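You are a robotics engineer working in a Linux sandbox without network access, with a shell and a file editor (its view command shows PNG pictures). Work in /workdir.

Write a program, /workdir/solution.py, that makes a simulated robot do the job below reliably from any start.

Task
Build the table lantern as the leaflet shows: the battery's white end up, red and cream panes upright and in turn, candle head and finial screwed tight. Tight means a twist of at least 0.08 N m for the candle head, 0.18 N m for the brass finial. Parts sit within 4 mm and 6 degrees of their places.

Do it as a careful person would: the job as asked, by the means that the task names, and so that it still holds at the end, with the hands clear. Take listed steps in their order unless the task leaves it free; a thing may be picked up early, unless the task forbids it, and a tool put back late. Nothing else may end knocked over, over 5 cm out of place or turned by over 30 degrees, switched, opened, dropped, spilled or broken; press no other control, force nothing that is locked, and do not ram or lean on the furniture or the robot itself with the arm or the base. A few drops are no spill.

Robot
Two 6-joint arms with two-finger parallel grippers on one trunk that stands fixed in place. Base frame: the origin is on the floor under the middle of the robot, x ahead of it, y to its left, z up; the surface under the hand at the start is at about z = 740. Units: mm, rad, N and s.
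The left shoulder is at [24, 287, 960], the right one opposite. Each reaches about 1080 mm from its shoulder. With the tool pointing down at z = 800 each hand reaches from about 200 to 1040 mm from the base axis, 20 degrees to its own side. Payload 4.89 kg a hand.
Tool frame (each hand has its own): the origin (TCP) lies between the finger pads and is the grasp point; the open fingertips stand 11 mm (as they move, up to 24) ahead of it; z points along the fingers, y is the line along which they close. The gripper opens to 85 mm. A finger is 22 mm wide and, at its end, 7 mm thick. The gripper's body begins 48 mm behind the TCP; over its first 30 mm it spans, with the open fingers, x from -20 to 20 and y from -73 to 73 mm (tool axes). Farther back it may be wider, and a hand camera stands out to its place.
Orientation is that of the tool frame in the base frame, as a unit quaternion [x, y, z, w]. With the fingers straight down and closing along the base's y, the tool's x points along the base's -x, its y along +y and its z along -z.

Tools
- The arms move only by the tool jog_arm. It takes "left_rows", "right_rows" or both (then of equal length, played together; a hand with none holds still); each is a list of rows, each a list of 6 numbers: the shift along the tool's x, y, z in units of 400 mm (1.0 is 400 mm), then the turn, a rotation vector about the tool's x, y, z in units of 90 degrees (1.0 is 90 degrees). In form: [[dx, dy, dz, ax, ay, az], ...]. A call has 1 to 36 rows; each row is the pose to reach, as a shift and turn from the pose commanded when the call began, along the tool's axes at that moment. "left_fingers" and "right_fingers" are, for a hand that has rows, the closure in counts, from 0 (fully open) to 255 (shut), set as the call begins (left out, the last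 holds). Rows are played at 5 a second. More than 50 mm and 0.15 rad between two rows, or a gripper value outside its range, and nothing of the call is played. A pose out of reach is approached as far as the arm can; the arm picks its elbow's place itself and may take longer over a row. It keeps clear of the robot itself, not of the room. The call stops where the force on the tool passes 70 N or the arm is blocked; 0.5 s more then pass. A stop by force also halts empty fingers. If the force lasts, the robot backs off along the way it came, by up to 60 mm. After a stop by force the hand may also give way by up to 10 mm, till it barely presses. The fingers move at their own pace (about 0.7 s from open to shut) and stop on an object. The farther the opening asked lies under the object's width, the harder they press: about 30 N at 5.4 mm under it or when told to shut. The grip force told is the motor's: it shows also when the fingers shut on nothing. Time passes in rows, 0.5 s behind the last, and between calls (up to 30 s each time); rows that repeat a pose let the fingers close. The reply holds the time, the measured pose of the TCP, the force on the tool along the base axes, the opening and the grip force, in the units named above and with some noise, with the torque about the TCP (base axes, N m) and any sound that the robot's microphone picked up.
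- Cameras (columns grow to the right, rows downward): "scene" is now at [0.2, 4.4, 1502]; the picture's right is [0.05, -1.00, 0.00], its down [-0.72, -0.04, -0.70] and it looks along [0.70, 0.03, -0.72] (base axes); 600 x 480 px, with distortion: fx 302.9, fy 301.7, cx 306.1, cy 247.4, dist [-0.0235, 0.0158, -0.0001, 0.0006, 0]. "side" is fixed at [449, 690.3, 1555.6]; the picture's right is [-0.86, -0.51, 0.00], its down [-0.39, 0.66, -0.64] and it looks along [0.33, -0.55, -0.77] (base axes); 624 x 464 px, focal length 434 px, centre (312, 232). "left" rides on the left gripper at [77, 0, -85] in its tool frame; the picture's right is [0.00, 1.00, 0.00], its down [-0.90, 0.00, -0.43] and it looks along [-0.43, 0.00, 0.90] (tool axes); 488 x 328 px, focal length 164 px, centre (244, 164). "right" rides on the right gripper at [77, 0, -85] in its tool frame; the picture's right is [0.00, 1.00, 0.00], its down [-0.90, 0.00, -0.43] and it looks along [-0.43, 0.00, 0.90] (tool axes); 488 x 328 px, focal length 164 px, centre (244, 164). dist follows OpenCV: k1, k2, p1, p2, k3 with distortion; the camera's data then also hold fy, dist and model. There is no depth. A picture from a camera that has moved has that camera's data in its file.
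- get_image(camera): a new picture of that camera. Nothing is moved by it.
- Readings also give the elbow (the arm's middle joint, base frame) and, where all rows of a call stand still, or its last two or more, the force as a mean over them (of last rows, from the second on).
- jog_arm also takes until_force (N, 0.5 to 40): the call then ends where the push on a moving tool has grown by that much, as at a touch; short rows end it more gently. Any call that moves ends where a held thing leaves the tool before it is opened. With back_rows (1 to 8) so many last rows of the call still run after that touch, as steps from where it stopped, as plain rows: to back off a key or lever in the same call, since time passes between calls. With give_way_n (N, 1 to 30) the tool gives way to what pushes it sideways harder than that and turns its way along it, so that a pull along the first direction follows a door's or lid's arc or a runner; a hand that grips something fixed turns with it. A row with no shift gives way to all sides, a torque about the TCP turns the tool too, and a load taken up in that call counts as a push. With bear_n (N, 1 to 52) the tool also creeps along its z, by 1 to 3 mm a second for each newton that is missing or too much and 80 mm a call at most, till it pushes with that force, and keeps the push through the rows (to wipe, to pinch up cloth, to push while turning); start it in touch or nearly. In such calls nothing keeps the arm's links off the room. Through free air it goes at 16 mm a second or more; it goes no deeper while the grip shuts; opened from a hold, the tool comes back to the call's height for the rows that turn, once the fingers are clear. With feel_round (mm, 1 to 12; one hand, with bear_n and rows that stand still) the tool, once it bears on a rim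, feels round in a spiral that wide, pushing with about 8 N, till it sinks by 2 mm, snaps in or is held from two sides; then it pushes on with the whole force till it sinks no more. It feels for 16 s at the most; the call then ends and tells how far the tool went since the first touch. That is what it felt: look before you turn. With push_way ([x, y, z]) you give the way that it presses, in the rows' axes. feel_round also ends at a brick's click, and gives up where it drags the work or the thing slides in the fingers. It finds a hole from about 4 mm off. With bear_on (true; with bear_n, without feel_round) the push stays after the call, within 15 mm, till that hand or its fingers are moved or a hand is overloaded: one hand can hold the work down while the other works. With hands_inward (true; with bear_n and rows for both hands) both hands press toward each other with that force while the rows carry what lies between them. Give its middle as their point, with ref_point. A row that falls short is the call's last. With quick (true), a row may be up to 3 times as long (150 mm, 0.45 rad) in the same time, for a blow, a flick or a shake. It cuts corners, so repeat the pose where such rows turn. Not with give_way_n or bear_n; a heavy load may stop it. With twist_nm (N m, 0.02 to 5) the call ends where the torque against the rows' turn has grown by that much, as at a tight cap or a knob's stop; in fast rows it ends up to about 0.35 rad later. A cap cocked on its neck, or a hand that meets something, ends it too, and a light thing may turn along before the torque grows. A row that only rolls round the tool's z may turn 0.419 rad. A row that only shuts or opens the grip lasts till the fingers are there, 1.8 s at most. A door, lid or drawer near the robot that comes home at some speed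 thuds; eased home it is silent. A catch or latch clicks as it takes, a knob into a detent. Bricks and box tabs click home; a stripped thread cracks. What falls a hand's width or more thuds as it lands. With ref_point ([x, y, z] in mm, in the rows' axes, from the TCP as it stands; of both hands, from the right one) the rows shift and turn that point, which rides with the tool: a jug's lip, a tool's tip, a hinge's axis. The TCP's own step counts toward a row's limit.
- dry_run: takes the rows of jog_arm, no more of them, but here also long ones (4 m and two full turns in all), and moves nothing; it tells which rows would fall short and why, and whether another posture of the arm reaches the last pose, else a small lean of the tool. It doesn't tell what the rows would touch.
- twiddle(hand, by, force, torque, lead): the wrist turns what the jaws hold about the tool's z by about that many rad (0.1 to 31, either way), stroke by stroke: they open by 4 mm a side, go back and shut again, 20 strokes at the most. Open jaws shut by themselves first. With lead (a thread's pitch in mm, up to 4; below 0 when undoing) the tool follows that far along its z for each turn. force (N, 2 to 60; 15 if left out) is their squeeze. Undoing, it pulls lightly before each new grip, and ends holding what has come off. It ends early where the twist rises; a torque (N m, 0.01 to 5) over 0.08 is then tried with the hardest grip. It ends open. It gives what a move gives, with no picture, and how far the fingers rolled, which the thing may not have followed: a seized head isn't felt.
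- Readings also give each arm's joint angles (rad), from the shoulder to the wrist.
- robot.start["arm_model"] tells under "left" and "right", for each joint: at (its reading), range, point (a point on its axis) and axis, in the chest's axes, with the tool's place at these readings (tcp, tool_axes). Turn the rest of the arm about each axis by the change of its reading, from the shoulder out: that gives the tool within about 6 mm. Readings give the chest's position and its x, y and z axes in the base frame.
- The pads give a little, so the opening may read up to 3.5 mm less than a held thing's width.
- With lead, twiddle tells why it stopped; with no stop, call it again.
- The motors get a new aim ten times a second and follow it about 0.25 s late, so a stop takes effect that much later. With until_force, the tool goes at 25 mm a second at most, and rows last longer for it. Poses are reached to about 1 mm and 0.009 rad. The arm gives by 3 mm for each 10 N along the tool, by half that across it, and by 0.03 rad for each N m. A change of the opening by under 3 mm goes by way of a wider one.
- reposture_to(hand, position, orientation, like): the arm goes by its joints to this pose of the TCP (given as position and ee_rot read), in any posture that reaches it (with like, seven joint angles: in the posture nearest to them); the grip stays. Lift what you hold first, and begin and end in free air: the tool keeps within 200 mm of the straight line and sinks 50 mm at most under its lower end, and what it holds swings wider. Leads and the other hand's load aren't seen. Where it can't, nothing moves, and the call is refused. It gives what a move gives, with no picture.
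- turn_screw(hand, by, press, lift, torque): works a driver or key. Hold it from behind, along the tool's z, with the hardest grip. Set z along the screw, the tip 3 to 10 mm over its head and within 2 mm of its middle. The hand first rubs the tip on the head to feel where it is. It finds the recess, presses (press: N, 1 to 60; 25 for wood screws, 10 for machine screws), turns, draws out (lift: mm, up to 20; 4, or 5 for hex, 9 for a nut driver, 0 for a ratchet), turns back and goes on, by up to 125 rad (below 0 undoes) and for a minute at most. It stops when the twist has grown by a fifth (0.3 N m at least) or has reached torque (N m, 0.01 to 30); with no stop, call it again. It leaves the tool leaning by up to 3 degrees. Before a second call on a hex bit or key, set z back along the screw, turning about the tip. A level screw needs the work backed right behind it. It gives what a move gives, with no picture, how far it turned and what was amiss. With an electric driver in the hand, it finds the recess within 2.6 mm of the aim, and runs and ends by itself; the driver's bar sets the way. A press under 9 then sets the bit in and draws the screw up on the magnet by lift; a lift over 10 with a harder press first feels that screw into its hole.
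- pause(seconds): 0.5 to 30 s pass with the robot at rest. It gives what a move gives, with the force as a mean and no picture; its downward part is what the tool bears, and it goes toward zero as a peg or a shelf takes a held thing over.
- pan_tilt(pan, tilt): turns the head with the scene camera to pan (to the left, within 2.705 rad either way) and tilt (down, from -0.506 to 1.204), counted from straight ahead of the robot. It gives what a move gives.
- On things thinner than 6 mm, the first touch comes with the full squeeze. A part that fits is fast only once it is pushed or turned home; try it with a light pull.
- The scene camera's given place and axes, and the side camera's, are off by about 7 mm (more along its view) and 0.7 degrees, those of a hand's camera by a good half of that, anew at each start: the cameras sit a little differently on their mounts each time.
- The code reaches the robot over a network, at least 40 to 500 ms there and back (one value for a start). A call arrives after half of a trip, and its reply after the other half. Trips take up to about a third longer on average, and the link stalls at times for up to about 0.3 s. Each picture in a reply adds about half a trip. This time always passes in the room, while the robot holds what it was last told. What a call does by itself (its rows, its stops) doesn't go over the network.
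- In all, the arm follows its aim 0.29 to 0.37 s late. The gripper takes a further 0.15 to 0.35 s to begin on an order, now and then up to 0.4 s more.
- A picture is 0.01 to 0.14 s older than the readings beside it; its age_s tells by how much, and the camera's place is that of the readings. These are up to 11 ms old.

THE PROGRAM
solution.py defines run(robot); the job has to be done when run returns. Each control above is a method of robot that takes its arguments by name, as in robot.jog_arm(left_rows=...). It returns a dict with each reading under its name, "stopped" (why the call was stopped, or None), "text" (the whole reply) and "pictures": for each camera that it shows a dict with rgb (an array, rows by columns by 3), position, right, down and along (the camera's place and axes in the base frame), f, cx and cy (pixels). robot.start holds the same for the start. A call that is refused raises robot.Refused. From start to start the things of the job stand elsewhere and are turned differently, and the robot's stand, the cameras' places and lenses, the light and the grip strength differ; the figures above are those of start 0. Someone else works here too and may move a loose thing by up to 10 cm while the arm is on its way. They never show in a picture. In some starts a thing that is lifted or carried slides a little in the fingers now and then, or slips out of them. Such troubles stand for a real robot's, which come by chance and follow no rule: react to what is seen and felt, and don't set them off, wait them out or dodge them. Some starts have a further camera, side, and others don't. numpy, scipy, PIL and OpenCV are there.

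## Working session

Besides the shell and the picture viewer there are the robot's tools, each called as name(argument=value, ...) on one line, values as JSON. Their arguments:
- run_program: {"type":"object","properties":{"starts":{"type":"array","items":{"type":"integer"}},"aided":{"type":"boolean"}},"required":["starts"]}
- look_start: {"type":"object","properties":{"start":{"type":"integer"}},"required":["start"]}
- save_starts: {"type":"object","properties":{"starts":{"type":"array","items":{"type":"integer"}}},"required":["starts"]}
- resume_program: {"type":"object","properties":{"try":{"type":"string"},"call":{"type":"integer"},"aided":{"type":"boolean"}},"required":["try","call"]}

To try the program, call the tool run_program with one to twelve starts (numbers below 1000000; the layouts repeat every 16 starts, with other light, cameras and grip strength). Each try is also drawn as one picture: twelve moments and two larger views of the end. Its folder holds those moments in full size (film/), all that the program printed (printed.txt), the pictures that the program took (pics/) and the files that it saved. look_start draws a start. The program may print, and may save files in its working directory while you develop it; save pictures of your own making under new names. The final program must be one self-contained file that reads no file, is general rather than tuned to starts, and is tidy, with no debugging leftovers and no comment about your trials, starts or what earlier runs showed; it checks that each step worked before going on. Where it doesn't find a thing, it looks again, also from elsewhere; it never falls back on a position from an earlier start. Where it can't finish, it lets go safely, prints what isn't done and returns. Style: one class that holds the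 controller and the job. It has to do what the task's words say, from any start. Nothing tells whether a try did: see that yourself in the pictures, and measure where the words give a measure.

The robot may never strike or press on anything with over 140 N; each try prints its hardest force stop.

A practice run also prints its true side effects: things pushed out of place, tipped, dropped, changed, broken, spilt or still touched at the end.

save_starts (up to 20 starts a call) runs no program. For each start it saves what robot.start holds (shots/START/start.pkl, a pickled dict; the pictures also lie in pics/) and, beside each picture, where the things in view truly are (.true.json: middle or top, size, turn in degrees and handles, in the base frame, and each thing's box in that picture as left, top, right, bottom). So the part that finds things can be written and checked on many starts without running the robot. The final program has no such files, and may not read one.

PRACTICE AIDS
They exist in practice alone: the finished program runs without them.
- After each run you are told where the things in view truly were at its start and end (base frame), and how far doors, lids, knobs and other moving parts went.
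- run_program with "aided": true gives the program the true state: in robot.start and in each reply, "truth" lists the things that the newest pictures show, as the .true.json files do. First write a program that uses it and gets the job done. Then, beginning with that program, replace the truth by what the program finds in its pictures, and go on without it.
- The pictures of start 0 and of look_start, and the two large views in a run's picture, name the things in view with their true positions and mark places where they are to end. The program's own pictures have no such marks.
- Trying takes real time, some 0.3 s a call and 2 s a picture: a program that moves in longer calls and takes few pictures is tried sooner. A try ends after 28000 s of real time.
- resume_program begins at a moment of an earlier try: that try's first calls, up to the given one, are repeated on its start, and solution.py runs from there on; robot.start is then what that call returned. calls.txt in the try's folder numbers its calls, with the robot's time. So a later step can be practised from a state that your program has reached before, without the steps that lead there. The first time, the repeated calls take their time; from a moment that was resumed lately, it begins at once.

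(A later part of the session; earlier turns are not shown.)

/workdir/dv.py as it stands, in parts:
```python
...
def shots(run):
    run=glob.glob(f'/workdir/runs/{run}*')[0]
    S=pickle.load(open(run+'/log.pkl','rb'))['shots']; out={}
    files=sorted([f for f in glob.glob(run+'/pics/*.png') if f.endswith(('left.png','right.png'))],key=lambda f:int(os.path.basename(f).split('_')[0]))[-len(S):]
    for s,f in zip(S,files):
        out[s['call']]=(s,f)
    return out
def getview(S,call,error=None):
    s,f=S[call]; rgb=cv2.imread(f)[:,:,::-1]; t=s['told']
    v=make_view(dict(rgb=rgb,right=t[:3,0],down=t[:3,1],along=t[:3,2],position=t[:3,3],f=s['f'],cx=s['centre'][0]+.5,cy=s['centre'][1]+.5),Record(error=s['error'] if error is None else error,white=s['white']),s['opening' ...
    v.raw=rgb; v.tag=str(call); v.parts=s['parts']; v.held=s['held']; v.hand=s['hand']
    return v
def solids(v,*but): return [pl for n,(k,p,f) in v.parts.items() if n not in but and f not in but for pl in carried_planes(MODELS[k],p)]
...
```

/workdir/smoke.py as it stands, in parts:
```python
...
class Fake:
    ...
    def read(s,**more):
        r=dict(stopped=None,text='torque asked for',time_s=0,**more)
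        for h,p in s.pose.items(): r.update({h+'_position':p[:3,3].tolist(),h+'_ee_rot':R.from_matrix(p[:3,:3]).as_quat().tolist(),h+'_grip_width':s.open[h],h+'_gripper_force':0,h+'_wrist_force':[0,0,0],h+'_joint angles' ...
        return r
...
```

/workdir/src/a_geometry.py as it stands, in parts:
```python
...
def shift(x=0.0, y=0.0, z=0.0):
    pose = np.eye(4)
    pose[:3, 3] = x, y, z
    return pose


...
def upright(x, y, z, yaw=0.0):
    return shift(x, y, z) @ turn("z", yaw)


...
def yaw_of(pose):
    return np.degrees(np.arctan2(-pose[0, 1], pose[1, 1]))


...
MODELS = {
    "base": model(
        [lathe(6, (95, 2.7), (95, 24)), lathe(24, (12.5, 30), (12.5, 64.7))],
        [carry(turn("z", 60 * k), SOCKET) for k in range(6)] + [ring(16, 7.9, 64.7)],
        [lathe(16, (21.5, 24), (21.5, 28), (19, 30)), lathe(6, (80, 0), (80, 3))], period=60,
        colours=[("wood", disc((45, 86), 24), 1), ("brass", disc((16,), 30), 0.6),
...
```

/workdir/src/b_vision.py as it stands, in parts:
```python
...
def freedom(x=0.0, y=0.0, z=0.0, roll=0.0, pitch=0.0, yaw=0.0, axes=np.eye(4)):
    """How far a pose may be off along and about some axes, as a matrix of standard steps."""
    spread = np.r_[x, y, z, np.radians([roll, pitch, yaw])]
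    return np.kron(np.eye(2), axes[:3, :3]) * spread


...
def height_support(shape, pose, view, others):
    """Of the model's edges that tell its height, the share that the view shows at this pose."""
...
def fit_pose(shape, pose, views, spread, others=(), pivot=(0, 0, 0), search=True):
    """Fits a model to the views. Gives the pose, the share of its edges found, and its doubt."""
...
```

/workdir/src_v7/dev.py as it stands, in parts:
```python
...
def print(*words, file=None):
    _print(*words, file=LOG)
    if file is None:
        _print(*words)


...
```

```bash
cd /workdir; grep -h -B3 "slipped out" runs/0[23]*/log.txt | grep -v "^--" | cut -c1-170 | tail -70; grep -c SHORT runs/030*/log.txt runs/032*/log.txt | tr '\n' ' '; cat t32.py; grep -n "SEATED pane\|DOWN pane" runs/032_start85/log.txt runs/032_start84/log.txt | cut -c1-200
```

```text
[201]     < jog_arm stopped in row 8 (left hand): the held thing left the tool; the commanded pose is now the measured one
the battery slipped out of the fingers; looking again
[865]   in hand 0.0 0.5 [0.63] pinch [-0.76 -0.15 -3.13] foot [-0.8   0.15 -3.13] [-0.16 -0.02 -0.5 ]
[867]     < jog_arm stopped in row 13 (right hand): touch
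[867]   put down True (754.3,-300.6,733.2 y-0.3 l0.2) [-0.2, -0.8, 0.6]
the pane slipped out of the fingers; looking again
[747]   track finial (576.7,292.7,740.0 y30.0 l0.0) s0.85 n66 [-0.68 -0.04]
[752]   gripped 26.6 30.5 [-0.6, -0.3, -0.3]
[754]   in hand 0.0 0.83 [0.73 0.68] pinch [-0.03  0.03 -0.11] foot [-0.03  0.03 -0.11] [-0.  0.  0.]
the finial slipped out of the fingers; looking again
[510]   gripped 4.2 21.6 [-0.3, 0.0, 0.0]
[512]   in hand 0.0 0.69 [0.98] pinch [-0.12  0.25 -0.07] foot [-0.15  0.05 -0.07] [ 0.11 -0.01  0.11]
[513]     < jog_arm heard: thud | stopped in row 20 (right hand): the held thing left the tool; the commanded pose is now the measured one
the pane slipped out of the fingers; looking again
[139]   gripped 13.9 20.6 [0.1, 0.3, 0.8]
[141]   in hand -1.5 1.0 [0.98 0.98] pinch [-0.34 -0.27 -1.48] foot [-0.34 -0.3  -1.48] [ 0.04  0.   -0.  ]
[142]     < jog_arm heard: thud | stopped in row 13 (left hand): the held thing left the tool; the commanded pose is now the measured one
the battery slipped out of the fingers; looking again
[305]   gripped 18.7 20.5 [0.9, 0.4, 1.1]
[307]   in hand 0.75 0.89 [0.87] pinch [ 0.13 -0.13  0.71] foot [0.21 0.18 0.71] [-0.15  0.04  0.08]
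[309]     < jog_arm heard: thud | stopped in row 7 (left hand): the held thing left the tool; the commanded pose is now the measured one
the post slipped out of the fingers; looking again
[497]   gripped 18.6 20.8 [-1.0, -0.6, 0.7]
[499]   in hand -0.75 0.96 [0.86] pinch [-0.05 -0.1  -0.7 ] foot [-0.06 -0.43 -0.7 ] [ 0.16 -0.   -0.19]
[501]     < jog_arm heard: thud | stopped in row 9 (left hand): the held thing left the tool; the commanded pose is now the measured one
the post slipped out of the fingers; looking again
[177]   gripped 14.0 36.3 [-0.3, 0.6, -0.5]
[179]   in hand -0.75 0.89 [0.91 0.95] pinch [-0.07  0.03 -0.84] foot [-0.07  0.03 -0.84] [-0.01 -0.01  0.  ]
[180]     < jog_arm stopped in row 9 (left hand): the held thing left the tool; the commanded pose is now the measured one
the battery slipped out of the fingers; looking again
[670]   gripped 23.9 35.7 [-0.1, 0.9, 0.6]
[672]   in hand 0.0 0.88 [0.93 0.94] pinch [-0.64  0.03  0.19] foot [-0.66 -0.01  0.19] [ 0.06 -0.03 -0.11]
[673]     < jog_arm stopped in row 10 (left hand): the held thing left the tool; the commanded pose is now the measured one
the crown slipped out of the fingers; looking again
[847]   gripped 4.2 26.1 [-0.6, -0.3, 0.1]
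[849]   in hand 8.25 0.71 [0.8] pinch [2.19 0.64 8.06] foot [2.18 0.78 8.06] [-0.07 -0.    0.03]
[851]     < jog_arm heard: thud | stopped in row 1 (right hand): the held thing left the tool; the commanded pose is now the measured one
the pane slipped out of the fingers; looking again
[928]   gripped 24.5 29.6 [0.0, -0.7, -0.8]
[930]   in hand 0.0 0.93 [0.9 0.9] pinch [-0.18 -0.2  -0.14] foot [-0.19 -0.23 -0.14] [ 0.04 -0.02 -0.  ]
[931]     < jog_arm stopped in row 9 (left hand): the held thing left the tool; the commanded pose is now the measured one
the crown slipped out of the fingers; looking again
[709]   gripped 23.9 32.3 [-0.9, 0.8, 1.0]
[711]   in hand 0.0 0.94 [0.95 0.96] pinch [-0.46 -0.04  0.17] foot [-0.47 -0.09  0.17] [ 0.06 -0.01  0.07]
[712]     < jog_arm stopped in row 8 (left hand): the held thing left the tool; the commanded pose is now the measured one
the crown slipped out of the fingers; looking again
[201]   gripped 51.9 19.9 [0.0, -1.3, 0.2]
[203]   in hand -1.5 0.83 [0.83 0.83] pinch [ 0.12 -0.06 -1.36] foot [ 0.12 -0.07 -1.36] [ 0.   -0.01 -0.  ]
[204]     < jog_arm stopped in row 10 (left hand): the held thing left the tool; the commanded pose is now the measured one
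the chimney slipped out of the fingers; looking again
[291]   gripped 18.6 25.4 [0.7, 0.2, 0.1]
[293]   in hand 0.0 0.96 [0.81] pinch [-0.03  0.06  0.05] foot [-0.07 -0.02  0.05] [ 0.04 -0.02  0.02]
[295]     < jog_arm heard: thud | stopped in row 8 (left hand): the held thing left the tool; the commanded pose is now the measured one
the post slipped out of the fingers; looking again
[1029]   gripped 23.9 25.6 [-1.1, -0.1, 0.8]
[1031]   in hand -0.75 0.89 [0.9 0.9] pinch [-0.73 -0.03 -0.09] foot [-0.77 -0.05 -0.09] [ 0.03 -0.05 -0.03]
[1032]     < jog_arm stopped in row 8 (left hand): the held thing left the tool; the commanded pose is now the measured one
the crown slipped out of the fingers; looking again
[1222]   gripped 24.0 26.0 [-1.0, 0.2, 0.4]
[1224]   in hand -0.75 0.91 [0.88 0.89] pinch [-0.48 -0.05  0.04] foot [-0.49 -0.06  0.04] [ 0.02 -0.01  0.01]
[1225]     < jog_arm stopped in row 9 (left hand): the held thing left the tool; the commanded pose is now the measured one
the crown slipped out of the fingers; looking again
[210]   in rack (868.1,488.4,746.0 y175.4 l0.5) s0.84 n56 [-0.08 -0.14 -0.  ]
[210]   in rack (874.4,558.8,746.0 y174.9 l0.1) s0.85 n15 [0.16 0.01 0.  ]
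[213]   gripped 18.5 23.6 [0.2, -0.7, 0.0]
the post slipped out of the fingers; looking again
[803]   gripped 26.4 24.3 [-0.2, -0.7, 0.0]
[805]   in hand 0.75 0.78 [0.63 0.63] pinch [ 0.03 -0.12  0.78] foot [ 0.03 -0.12  0.78] [0. 0. 0.]
[806]     < jog_arm heard: thud | stopped in row 20 (left hand): the held thing left the tool; the commanded pose is now the measured one
the finial slipped out of the fingers; looking again
runs/030_start63/log.txt:0 runs/030_start64/log.txt:0 runs/030_start65/log.txt:1 runs/030_start66/log.txt:1 runs/030_start67/log.txt:0 runs/030_start68/log.txt:2 runs/030_start69/log.txt:8 runs/030_start70/log.txt:6 runs/030_start71/log.txt:2 runs/030_start72/log.txt:0 runs/030_start73/log.txt:1 runs/030_start74/log.txt:0 runs/032_start75/log.txt:6 runs/032_start76/log.txt:6 runs/032_start77/log.txt:1 runs/032_start78/log.txt:1 runs/032_start79/log.txt:0 runs/032_start80/log.txt:22 runs/032_start81/log.txt:3 runs/032_start82/log.txt:1 runs/032_start83/log.txt:0 runs/032_start84/log.txt:0 runs/032_start85/log.txt:3 runs/032_start86/log.txt:0 # t32.py run:call[:kind] ... crops round the base
from dv import *
ims=[]
for a in sys.argv[1:]:
    r,c,*k=a.split(':'); S=shots(r); c=max(x for x in S if x<=int(c)); v=getview(S,c); name=k[0] if k else 'base'
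    px=project(v,v.parts[name][1][:3,3]+(0,0,30)).astype(int); im=(np.asarray(v.raw)[:,:,::-1]*1.4).clip(0,255).astype(np.uint8)
    im=cv2.getRectSubPix(im,(170,170),(float(px[0]),float(px[1]))); im=fitto(im,370); cv2.putText(im,a,(3,14),0,.45,(0,255,255),1); ims.append(im)
cv2.imwrite('v/a.png',mont(ims,4))
runs/032_start85/log.txt:381:[464] DOWN pane 0 False [  0.42   0.14 128.16] [-0.4  -1.38 41.51]
runs/032_start85/log.txt:383:[467] SEATED pane (705.9,120.5,765.8 y-80.9 l0.0) s0.98 n63 [ 0.03 -0.31 -0.15]
runs/032_start85/log.txt:405:[492] DOWN pane 0 True [  0.46   0.32 128.81] [0.25 0.4  0.77]
runs/032_start85/log.txt:407:[495] SEATED pane (605.2,161.5,767.2 y38.4 l0.3) s0.93 n75 [ 0.33 -0.18  1.23]
runs/032_start85/log.txt:427:[518] DOWN pane 0 True [  0.03   0.27 129.08] [-0.62  0.49  1.86]
runs/032_start85/log.txt:429:[521] SEATED pane (620.5,53.7,766.3 y-20.7 l0.2) s0.95 n66 [0.43 0.02 0.29]
runs/032_start85/log.txt:447:[546] DOWN pane 0 True [ -0.34   0.14 128.54] [-1.44  0.3   1.77]
runs/032_start85/log.txt:449:[549] SEATED pane (667.7,171.0,766.7 y-21.6 l0.2) s0.98 n88 [ 0.32 -0.07  0.69]
runs/032_start85/log.txt:546:[692] DOWN pane 0 False [ -0.07  -0.36 128.99] [ 2.12  0.42 42.31]
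runs/032_start85/log.txt:548:[695] SEATED pane (680.7,64.5,766.3 y36.9 l1.0) s0.74 n108 [-0.98  2.    0.3 ]
runs/032_start84/log.txt:398:[495] DOWN pane 0 True [ -0.56   0.14 128.41] [-1.06 -0.7   1.29]
runs/032_start84/log.txt:400:[498] SEATED pane (716.6,77.9,765.7 y-87.1 l0.1) s1.00 n94 [-0.1   0.16 -0.25]
runs/032_start84/log.txt:446:[545] DOWN pane 0 True [ -0.14   0.4  127.77] [-0.66 -1.16 20.27]
runs/032_start84/log.txt:448:[548] SEATED pane (619.7,127.8,766.6 y31.9 l0.1) s0.76 n74 [0.   0.12 0.6 ]
runs/032_start84/log.txt:511:[620] DOWN pane 0 True [ -0.42   0.48 128.61] [-1.08  0.01  1.55]
runs/032_start84/log.txt:513:[623] SEATED pane (682.3,130.0,766.3 y-27.5 l0.1) s1.00 n91 [-0.18 -0.16  0.34]
runs/032_start84/log.txt:529:[642] DOWN pane 0 True [ -0.09  -0.26 128.29] [  0.28   0.39 126.56]
runs/032_start84/log.txt:539:[659] DOWN pane 1 True [  0.     0.56 129.59] [  0.47   0.22 129.22]
runs/032_start84/log.txt:543:[668] DOWN pane 2 True [  0.4    0.93 128.73] [0.05 0.54 3.46]
runs/032_start84/log.txt:545:[671] SEATED pane (593.1,72.4,765.8 y93.1 l0.8) s0.82 n135 [ 2.15  0.15 -0.18]
```

```bash
cd /workdir; export OMP_NUM_THREADS=1 OPENBLAS_NUM_THREADS=1; python3 t32.py 032_start85:692 032_start85:695 032_start85:720 032_start85:549 032_start84:545 032_start84:548 032_start84:620 032_start84:671; grep -h "DOWN pane" runs/0[23]*/log.txt | awk '{gsub(/[\[\]]/," "); print $5, int($NF)}' | sort | uniq -c | sort -k2,2 -k3,3n | awk '{printf "%s:%s x%s, ", $2,$3,$1}'
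```

```text
False:-8 x2, False:-7 x3, False:-6 x5, False:-5 x1, False:40 x1, False:41 x7, False:42 x5, False:43 x1, True:-3 x1, True:-2 x1, True:-1 x9, True:0 x114, True:1 x82, True:2 x34, True:3 x9, True:5 x1, True:6 x1, True:10 x1, True:16 x1, True:20 x1, True:23 x1, True:28 x1, True:33 x1, True:55 x1, True:103 x1, True:110 x1, True:112 x3, True:115 x1, True:117 x1, True:123 x1, True:124 x1, True:125 x6, True:126 x11, True:129 x2, True:130 x1, True:131 x1, True:144 x1, 
```

View /workdir/v/a.png

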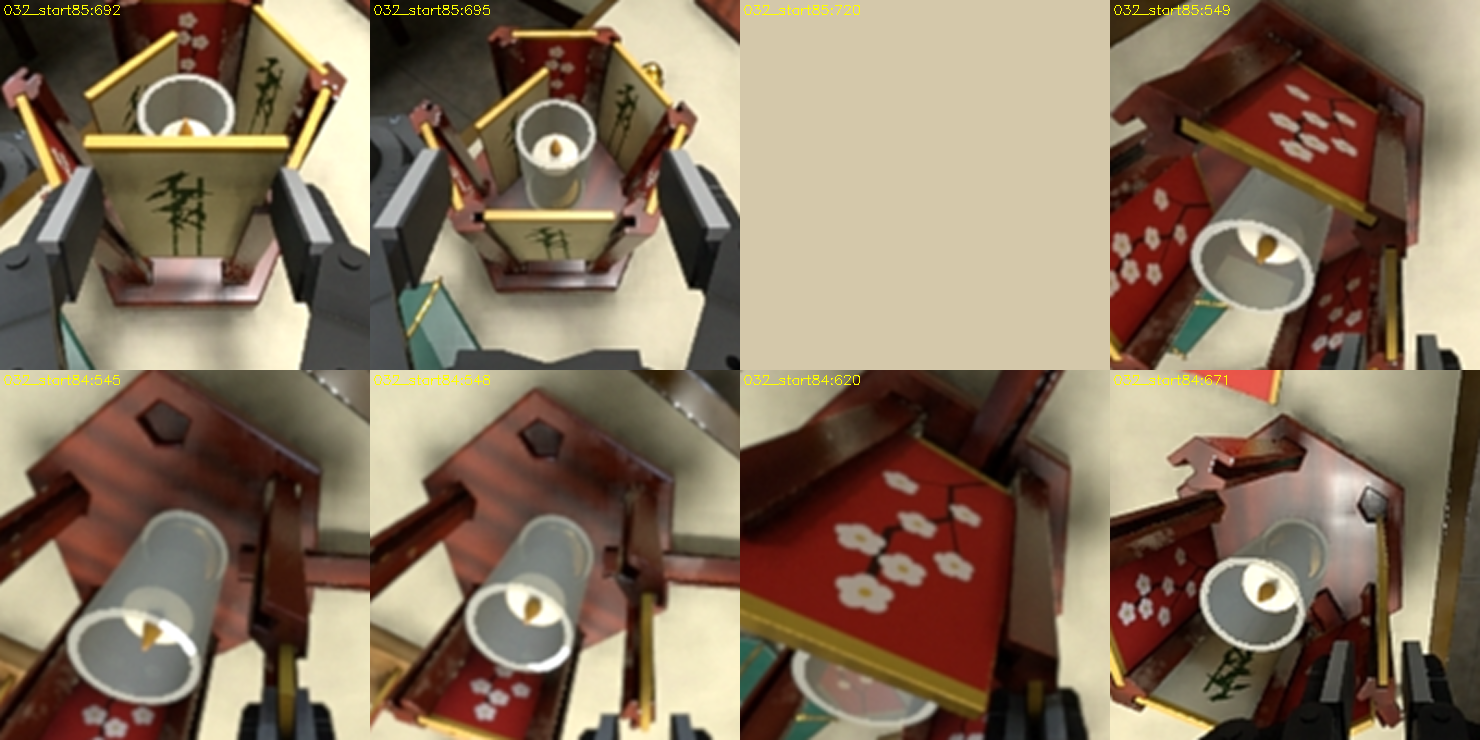

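```bash
cd /workdir; export OMP_NUM_THREADS=1 OPENBLAS_NUM_THREADS=1; cat > t40.py <<'E'
# height scan of seated parts
from dv import *
import re
rows=[]
for r in sorted(glob.glob('runs/02[5-9]*')+glob.glob('runs/03[02]*')):
    if not os.path.exists(r+'/log.pkl'): continue
    L=open(r+'/log.txt').read(); ms=list(re.finditer(r'\[(\d+)\] SEATED (pane|post) \(([\d.-]+),([\d.-]+),([\d.-]+) y(\S+) l(\S+)\) s(\S+) n(\d+) \[(.*?)\]',L))
    if not ms: continue
    try: S=shots(os.path.basename(r))
    except Exception as e: continue
    for m in ms:
        c=int(m[1])
        if c not in S or m[2]!=sys.argv[1]: continue
        v=getview(S,c); place=np.array([float(x) for x in m.groups()[2:5]])-np.array(m[10].split(),float)
        name=min((n for n in v.parts if n.startswith(m[2])),key=lambda n:np.linalg.norm(v.parts[n][1][:3,3]-place))
        pose=upright(*place,yaw_of(v.parts[name][1])); sol=solids(v,name); sh=MODELS[m[2]]
        fits=[fit_pose(sh,shift(z=z)@pose,[v],freedom(0.7,0.7,z>0 and 5 or 1,0.3,z>0 and 1 or .3,1,axes=pose),sol) for z in (0,12,24,36)]
        hs=[height_support(sh,f.pose,v,sol) for f in fits]
        rows.append((os.path.basename(r),c,float(m[8]),[round(f.support,2) for f in fits],[round(h,2) for h in hs],[round(f.pose[2,3]-pose[2,3]) for f in fits]))
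print(len(rows))
for r in sorted(rows,key=lambda r:r[4][0])[:14]: print(r)
print()
for r in sorted(rows,key=lambda r:r[3][0]-max(r[3][1:]))[:10]: print(r)
E
time python3 t40.py pane
```

```text
233
('032_start75', 773, 0.53, [np.float64(0.53), np.float64(0.58), np.float64(0.46), np.float64(0.4)], [np.float64(0.02), np.float64(0.23), np.float64(0.13), np.float64(0.66)], [0, 15, 29, 43])
('032_start84', 671, 0.82, [np.float64(0.81), np.float64(0.61), np.float64(0.62), np.float64(0.63)], [np.float64(0.13), np.float64(0.44), np.float64(0.52), np.float64(0.17)], [0, 19, 29, 36])
('025_start30', 523, 0.87, [np.float64(0.83), np.float64(0.73), np.float64(0.72), np.float64(0.48)], [np.float64(0.18), np.float64(0.47), np.float64(0.55), np.float64(0.05)], [1, 14, 16, 42])
('025_start31', 388, 0.99, [np.float64(0.99), np.float64(0.98), np.float64(0.81), np.float64(0.53)], [np.float64(0.22), np.float64(0.63), np.float64(0.61), np.float64(0.05)], [0, 4, 21, 46])
('026_start39', 694, 1.0, [np.float64(1.0), np.float64(1.0), np.float64(0.84), np.float64(0.56)], [np.float64(0.22), np.float64(0.11), np.float64(0.2), np.float64(0.26)], [0, 3, 14, 53])
('026_start49', 705, 1.0, [np.float64(1.0), np.float64(1.0), np.float64(0.89), np.float64(0.47)], [np.float64(0.22), np.float64(0.63), np.float64(0.59), np.float64(0.74)], [1, 2, 15, 45])
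('032_start81', 580, 0.92, [np.float64(0.91), np.float64(0.83), np.float64(0.8), np.float64(0.51)], [np.float64(0.23), np.float64(0.48), np.float64(0.42), np.float64(0.04)], [0, 15, 17, 46])
('025_start28', 496, 0.92, [np.float64(0.91), np.float64(0.9), np.float64(0.8), np.float64(0.8)], [np.float64(0.24), np.float64(0.66), np.float64(0.54), np.float64(0.59)], [1, 11, 22, 23])
('026_start41', 656, 0.89, [np.float64(0.88), np.float64(0.9), np.float64(0.8), np.float64(0.47)], [np.float64(0.24), np.float64(0.61), np.float64(0.53), np.float64(0.1)], [1, 2, 17, 43])
('026_start45', 1054, 0.94, [np.float64(0.96), np.float64(0.94), np.float64(0.79), np.float64(0.64)], [np.float64(0.24), np.float64(0.61), np.float64(0.49), np.float64(0.13)], [0, 4, 20, 30])
('026_start40', 602, 1.0, [np.float64(1.0), np.float64(0.98), np.float64(0.8), np.float64(0.43)], [np.float64(0.25), np.float64(0.57), np.float64(0.57), np.float64(0.07)], [0, 1, 15, 33])
('026_start42', 802, 0.97, [np.float64(0.96), np.float64(0.96), np.float64(0.83), np.float64(0.75)], [np.float64(0.25), np.float64(0.61), np.float64(0.56), np.float64(0.57)], [0, 2, 16, 35])
('026_start49', 503, 0.93, [np.float64(0.94), np.float64(0.92), np.float64(0.76), np.float64(0.75)], [np.float64(0.25), np.float64(0.65), np.float64(0.46), np.float64(0.59)], [0, 7, 22, 31])
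('030_start72', 391, 0.98, [np.float64(0.98), np.float64(1.0), np.float64(0.9), np.float64(0.83)], [np.float64(0.26), np.float64(0.63), np.float64(0.44), np.float64(0.08)], [0, 4, 14, 19])

('032_start80', 677, 0.27, [np.float64(0.43), np.float64(0.45), np.float64(0.36), np.float64(0.65)], [np.float64(0.35), np.float64(0.38), np.float64(0.33), np.float64(0.65)], [0, 7, 18, 46])
('032_start85', 695, 0.74, [np.float64(0.78), np.float64(0.85), np.float64(0.67), np.float64(0.68)], [np.float64(0.79), np.float64(0.82), np.float64(0.47), np.float64(0.48)], [0, 5, 17, 20])
('032_start75', 846, 0.88, [np.float64(0.86), np.float64(0.91), np.float64(0.84), np.float64(0.61)], [np.float64(0.49), np.float64(0.57), np.float64(0.66), np.float64(0.48)], [0, 2, 12, 24])
('026_start42', 723, 0.76, [np.float64(0.77), np.float64(0.82), np.float64(0.78), np.float64(0.65)], [np.float64(0.42), np.float64(0.52), np.float64(0.52), np.float64(0.12)], [0, 16, 20, 28])
('032_start75', 773, 0.53, [np.float64(0.53), np.float64(0.58), np.float64(0.46), np.float64(0.4)], [np.float64(0.02), np.float64(0.23), np.float64(0.13), np.float64(0.66)], [0, 15, 29, 43])
('030_start73', 503, 0.87, [np.float64(0.87), np.float64(0.91), np.float64(0.8), np.float64(0.7)], [np.float64(0.65), np.float64(0.67), np.float64(0.65), np.float64(0.65)], [0, 5, 19, 29])
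('025_start32', 452, 0.85, [np.float64(0.82), np.float64(0.85), np.float64(0.63), np.float64(0.62)], [np.float64(0.5), np.float64(0.65), np.float64(0.38), np.float64(0.73)], [0, 4, 28, 38])
('030_start71', 658, 0.83, [np.float64(0.83), np.float64(0.86), np.float64(0.81), np.float64(0.59)], [np.float64(0.65), np.float64(0.68), np.float64(0.64), np.float64(0.16)], [0, 5, 16, 31])
('030_start65', 449, 0.92, [np.float64(0.92), np.float64(0.95), np.float64(0.88), np.float64(0.72)], [np.float64(0.58), np.float64(0.61), np.float64(0.45), np.float64(0.02)], [0, 7, 19, 29])
('025_start30', 394, 0.96, [np.float64(0.95), np.float64(0.97), np.float64(0.41), np.float64(0.4)], [np.float64(0.64), np.float64(0.65), np.float64(0.63), np.float64(0.55)], [0, 1, 29, 36])
real	1m41.508s
user	1m40.042s
sys	0m0.363s
```

```bash
cd /workdir; grep -h SHORT runs/030*/log.txt | cut -c1-170 | head -24; grep -h SHORT runs/032_start80/log.txt | cut -c1-170 | head -5; grep -n "FOUND finial\|plan finial\|plan drag\|again" runs/032_start79/log.txt | tail -22 | cut -c1-170; cat t24.py
```

```text
[620]   SHORT (435.5,526.7,1120.0 y2.1 l180.0) (431.4,529.5,1118.9 y2.1 l179.7) [-0.642, -0.309, 0.0, 1.89, 1.583, 1.567, -0.607]
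[381]   SHORT (874.0,-62.9,1048.0 y-3.5 l164.9) (871.2,-59.3,1050.3 y-3.2 l164.8) [0.302, 0.925, 0.0, 0.531, 1.689, 1.696, 0.339]
[479]   SHORT (430.0,540.0,1120.0 y0.0 l180.0) (435.8,539.9,1118.7 y-0.2 l179.8) [-0.656, -0.29, 0.0, 1.876, 1.588, 1.569, -0.661]
[481]   SHORT (824.3,-83.6,1012.0 y-5.3 l177.1) (818.7,-82.7,1011.6 y-4.9 l176.8) [0.271, 0.922, 0.0, 0.55, 1.442, 1.618, 0.356]
[43]   SHORT (740.3,251.7,832.3 y36.4 l150.0) (739.1,252.0,830.3 y36.0 l149.3) [0.646, 1.108, 0.0, 0.888, 2.532, 1.597, 0.003]
[389]   SHORT (476.2,-466.6,1120.0 y-0.0 l180.0) (477.4,-471.2,1116.3 y0.3 l179.4) [-0.452, -0.223, 0.0, 1.836, 1.614, 1.562, -0.456]
[577]   SHORT (608.6,121.0,972.2 y-130.7 l119.1) (608.6,121.0,1047.1 y-130.7 l119.1) [0.621, 0.403, 0.0, 1.709, 2.267, 2.627, -1.752]
[591]   SHORT (608.6,121.0,972.2 y-130.7 l119.1) (608.6,121.0,1047.1 y-130.7 l119.1) [0.621, 0.403, 0.0, 1.709, 2.267, 2.627, -1.752]
[605]   SHORT (608.6,121.0,972.2 y-130.7 l119.1) (608.6,121.0,1047.1 y-130.7 l119.1) [0.621, 0.403, 0.0, 1.709, 2.267, 2.627, -1.752]
[619]   SHORT (607.6,120.7,971.8 y-130.7 l119.1) (607.6,120.7,1046.3 y-130.7 l119.1) [0.623, 0.403, 0.0, 1.71, 2.269, 2.627, -1.751]
[633]   SHORT (607.7,120.9,971.2 y-130.7 l119.1) (607.7,120.9,1045.0 y-130.7 l119.1) [0.623, 0.405, 0.0, 1.712, 2.271, 2.627, -1.751]
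[647]   SHORT (607.8,120.9,968.1 y-130.7 l119.1) (607.8,120.9,1042.9 y-130.7 l119.1) [0.623, 0.407, 0.0, 1.714, 2.276, 2.627, -1.751]
[117]   SHORT (658.4,-61.1,875.4 y73.8 l150.0) (655.3,-64.0,878.1 y73.6 l150.0) [0.183, 0.52, 0.0, 1.798, 2.573, 1.11, -1.04]
[170]   SHORT (672.1,-1.6,912.4 y-26.7 l164.9) (669.1,0.5,917.3 y-27.0 l164.9) [0.414, 0.562, 0.0, 1.529, 2.353, 1.548, -0.054]
[325]   SHORT (449.0,508.4,1120.0 y8.0 l180.0) (445.0,504.4,1120.2 y8.8 l179.7) [-0.565, -0.291, 0.0, 1.874, 1.585, 1.567, -0.41]
[327]   SHORT (635.3,149.1,1108.0 y22.5 l165.0) (633.6,150.9,1102.4 y23.0 l165.6) [0.635, 0.639, 0.0, 0.902, 1.785, 1.632, 0.225]
[340]   SHORT (636.6,163.3,878.4 y85.7 l146.6) (635.4,158.9,876.9 y73.2 l156.5) [0.689, 1.347, 0.0, 0.019, 1.021, 1.796, -0.548]
[846]   SHORT (484.4,-462.1,1120.0 y23.2 l180.0) (484.1,-462.2,1126.6 y23.1 l179.9) [-0.419, -0.208, 0.0, 1.796, 1.59, 1.571, -0.822]
[93]   SHORT (430.0,540.0,1120.0 y-0.0 l180.0) (425.8,536.6,1122.1 y0.2 l179.8) [-0.665, -0.318, 0.0, 1.888, 1.574, 1.571, -0.661]
[324]   SHORT (819.8,254.2,946.6 y-80.6 l180.0) (815.8,247.9,947.1 y-80.9 l179.8) [0.051, 0.726, 0.0, 1.073, 1.798, 1.573, -1.36]
[611]   SHORT (435.3,526.4,1120.0 y-0.7 l180.0) (436.5,527.2,1125.2 y-0.9 l179.8) [-0.627, -0.295, 0.0, 1.864, 1.566, 1.571, -0.642]
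[78]   SHORT (495.5,378.7,1120.0 y-7.6 l179.9) (498.8,380.6,1113.6 y-7.6 l179.7) [-0.22, -0.168, 0.0, 1.796, 1.625, 1.569, -0.354]
[91]   SHORT (659.4,-24.7,855.6 y22.7 l180.0) (660.8,-23.3,850.3 y22.7 l179.8) [0.396, 0.682, 0.0, 1.415, 2.101, 1.573, 0.0]
[103]   SHORT (435.9,-526.8,1120.0 y2.6 l180.0) (435.1,-528.5,1126.9 y2.7 l179.6) [-0.628, -0.295, 0.0, 1.859, 1.56, 1.574, -0.675]
[251]   SHORT (725.7,218.9,1049.8 y33.8 l179.8) (729.5,220.5,1053.4 y34.3 l179.7) [0.094, 0.478, 0.0, 1.199, 1.677, 1.566, 0.693]
[424]   SHORT (449.5,499.6,1120.0 y-0.2 l177.8) (447.5,495.6,1116.9 y-0.1 l177.2) [-0.557, -0.316, 0.0, 1.911, 1.632, 1.543, -0.559]
1708:[1438] plan finial 1 1 False
1709:[1438] plan drag left (639.1,234.8,799.0 y-90.0 l155.0) [15.31 36.96  0.  ] -8
1728:[1455] FOUND finial (639.2,224.5,740.0 y125.6 l0.0) [639.25 224.46 757.5 ] 1.14 False
1729:[1455] plan finial 1 24 False
1730:[1455] plan finial 1 108 False
1731:[1455] plan finial 108 108 ('left', '(1.8,13.7,22.9 y82.5 l118.7)', '(631.0,260.5,764.9 y-3.4 l135.0)', 77)
1732:[1455] plan finial 1 1 False
1733:[1455] plan drag left (639.2,234.7,799.0 y-90.0 l155.0) [56.57 56.57  0.  ] -6
1767:[1480] FOUND finial (640.9,224.9,740.0 y88.5 l0.0) [640.86 224.88 757.5 ] 1.06 False
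1768:[1480] plan finial 1 24 False
1769:[1480] plan finial 1 108 False
1770:[1480] plan finial 108 108 ('left', '(1.8,13.7,22.9 y82.5 l118.7)', '(631.0,260.1,764.9 y-0.5 l135.0)', 77)
1771:[1480] plan finial 1 1 False
1772:[1480] plan drag left (640.9,235.1,799.0 y-90.0 l155.0) [ 0. 40.  0.] -7
1793:[1497] FOUND finial (640.7,224.4,740.0 y-0.0 l0.0) [640.72 224.44 757.5 ] 1.13 False
1794:[1497] plan finial 1 24 False
1795:[1497] plan finial 1 108 False
1796:[1497] plan finial 108 108 ('left', '(1.8,13.7,22.9 y82.5 l118.7)', '(606.2,308.3,764.9 y11.1 l135.0)', 77)
1797:[1497] plan finial 1 1 False
1798:[1497] plan drag left (640.7,234.7,799.0 y-90.0 l155.0) [15.31 36.96  0.  ] -7
1817:[1513] FOUND finial (641.1,224.6,740.0 y-112.8 l0.0) [641.06 224.57 757.5 ] 1.14 False
1818:no hand can take the finial to its place; looking again
# offline planning test for toppled parts
from dv import *
import copy
run=sys.argv[1]; rng=np.random.default_rng(int(sys.argv[2]))
cases=[('cal','battery',shift(z=32.5)),('battery','candle head',shift(z=54.3)),('candle head','chimney',shift(z=26)),('post 2','post 3',POST_SEATS[3]),('post 5','pane 2',PANE_SEATS[2]),('roof','finial',shift(z=206))]
for mark,name,seat in cases:
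  res=[]
  for trial in range(6):
    b=state(run,mark); b.note=lambda *w:None; part=b.parts[name]; shape=MODELS[part.kind]; base=b.parts['base']
    home=part.pose[:3,3]; part.frame=None; solids=b.obstacles(part)
    while True:
        t=rng.uniform(); c=home*t+base.pose[:3,3]*(1-t)+rng.normal(size=3)*60
        pose=lying(shape,upright(0,0,TABLE,rng.uniform(0,360))@turn('x',90))
        pose=shift(*(c-middle_of(shape,pose))[:2])@pose
        sk=carry(pose,shape.skin)
        if 15>clearance(sk,0,solids)>0 and on_grid(b.table,sk).min()>0: break
    part.pose=pose; log=[]
    def pick(part,grasp): log.append(f"pick{grasp.hand[0]}{grasp.cost:.0f}"); b.held=Record(part=part,hand=grasp.hand,grasp=grasp,pose=inverse(grasp.tool))
    def put_down(goals):
        g=b.best_goal(goals,20); b.held.part.pose=g; b.held=None; log.append('stand' if standing(g) else 'lay')
    def drag(part):
        pl=b.plan_drag(part); part.pose=shift(*pl.way)@part.pose; log.append(f"drag{np.linalg.norm(pl.way):.0f}")
    b.drag=drag; b.pick=pick; b.put_down=put_down; b.search=lambda p:None
    rule=SEATS[part.kind]; t0=time.time()
    try: b.take(part,b.like_poses(part.kind,base.pose@seat),rule.entry-seat[2,3]+12); ok='ok'
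    except (RuntimeError,LookupError) as e: ok='FAIL'
    print(name,middle_of(shape,pose)[:2].round(),'axis',pose[:2,2].round(1),'gap',round(clearance(sk,0,solids)),ok,log,round(time.time()-t0,1),flush=True)
```

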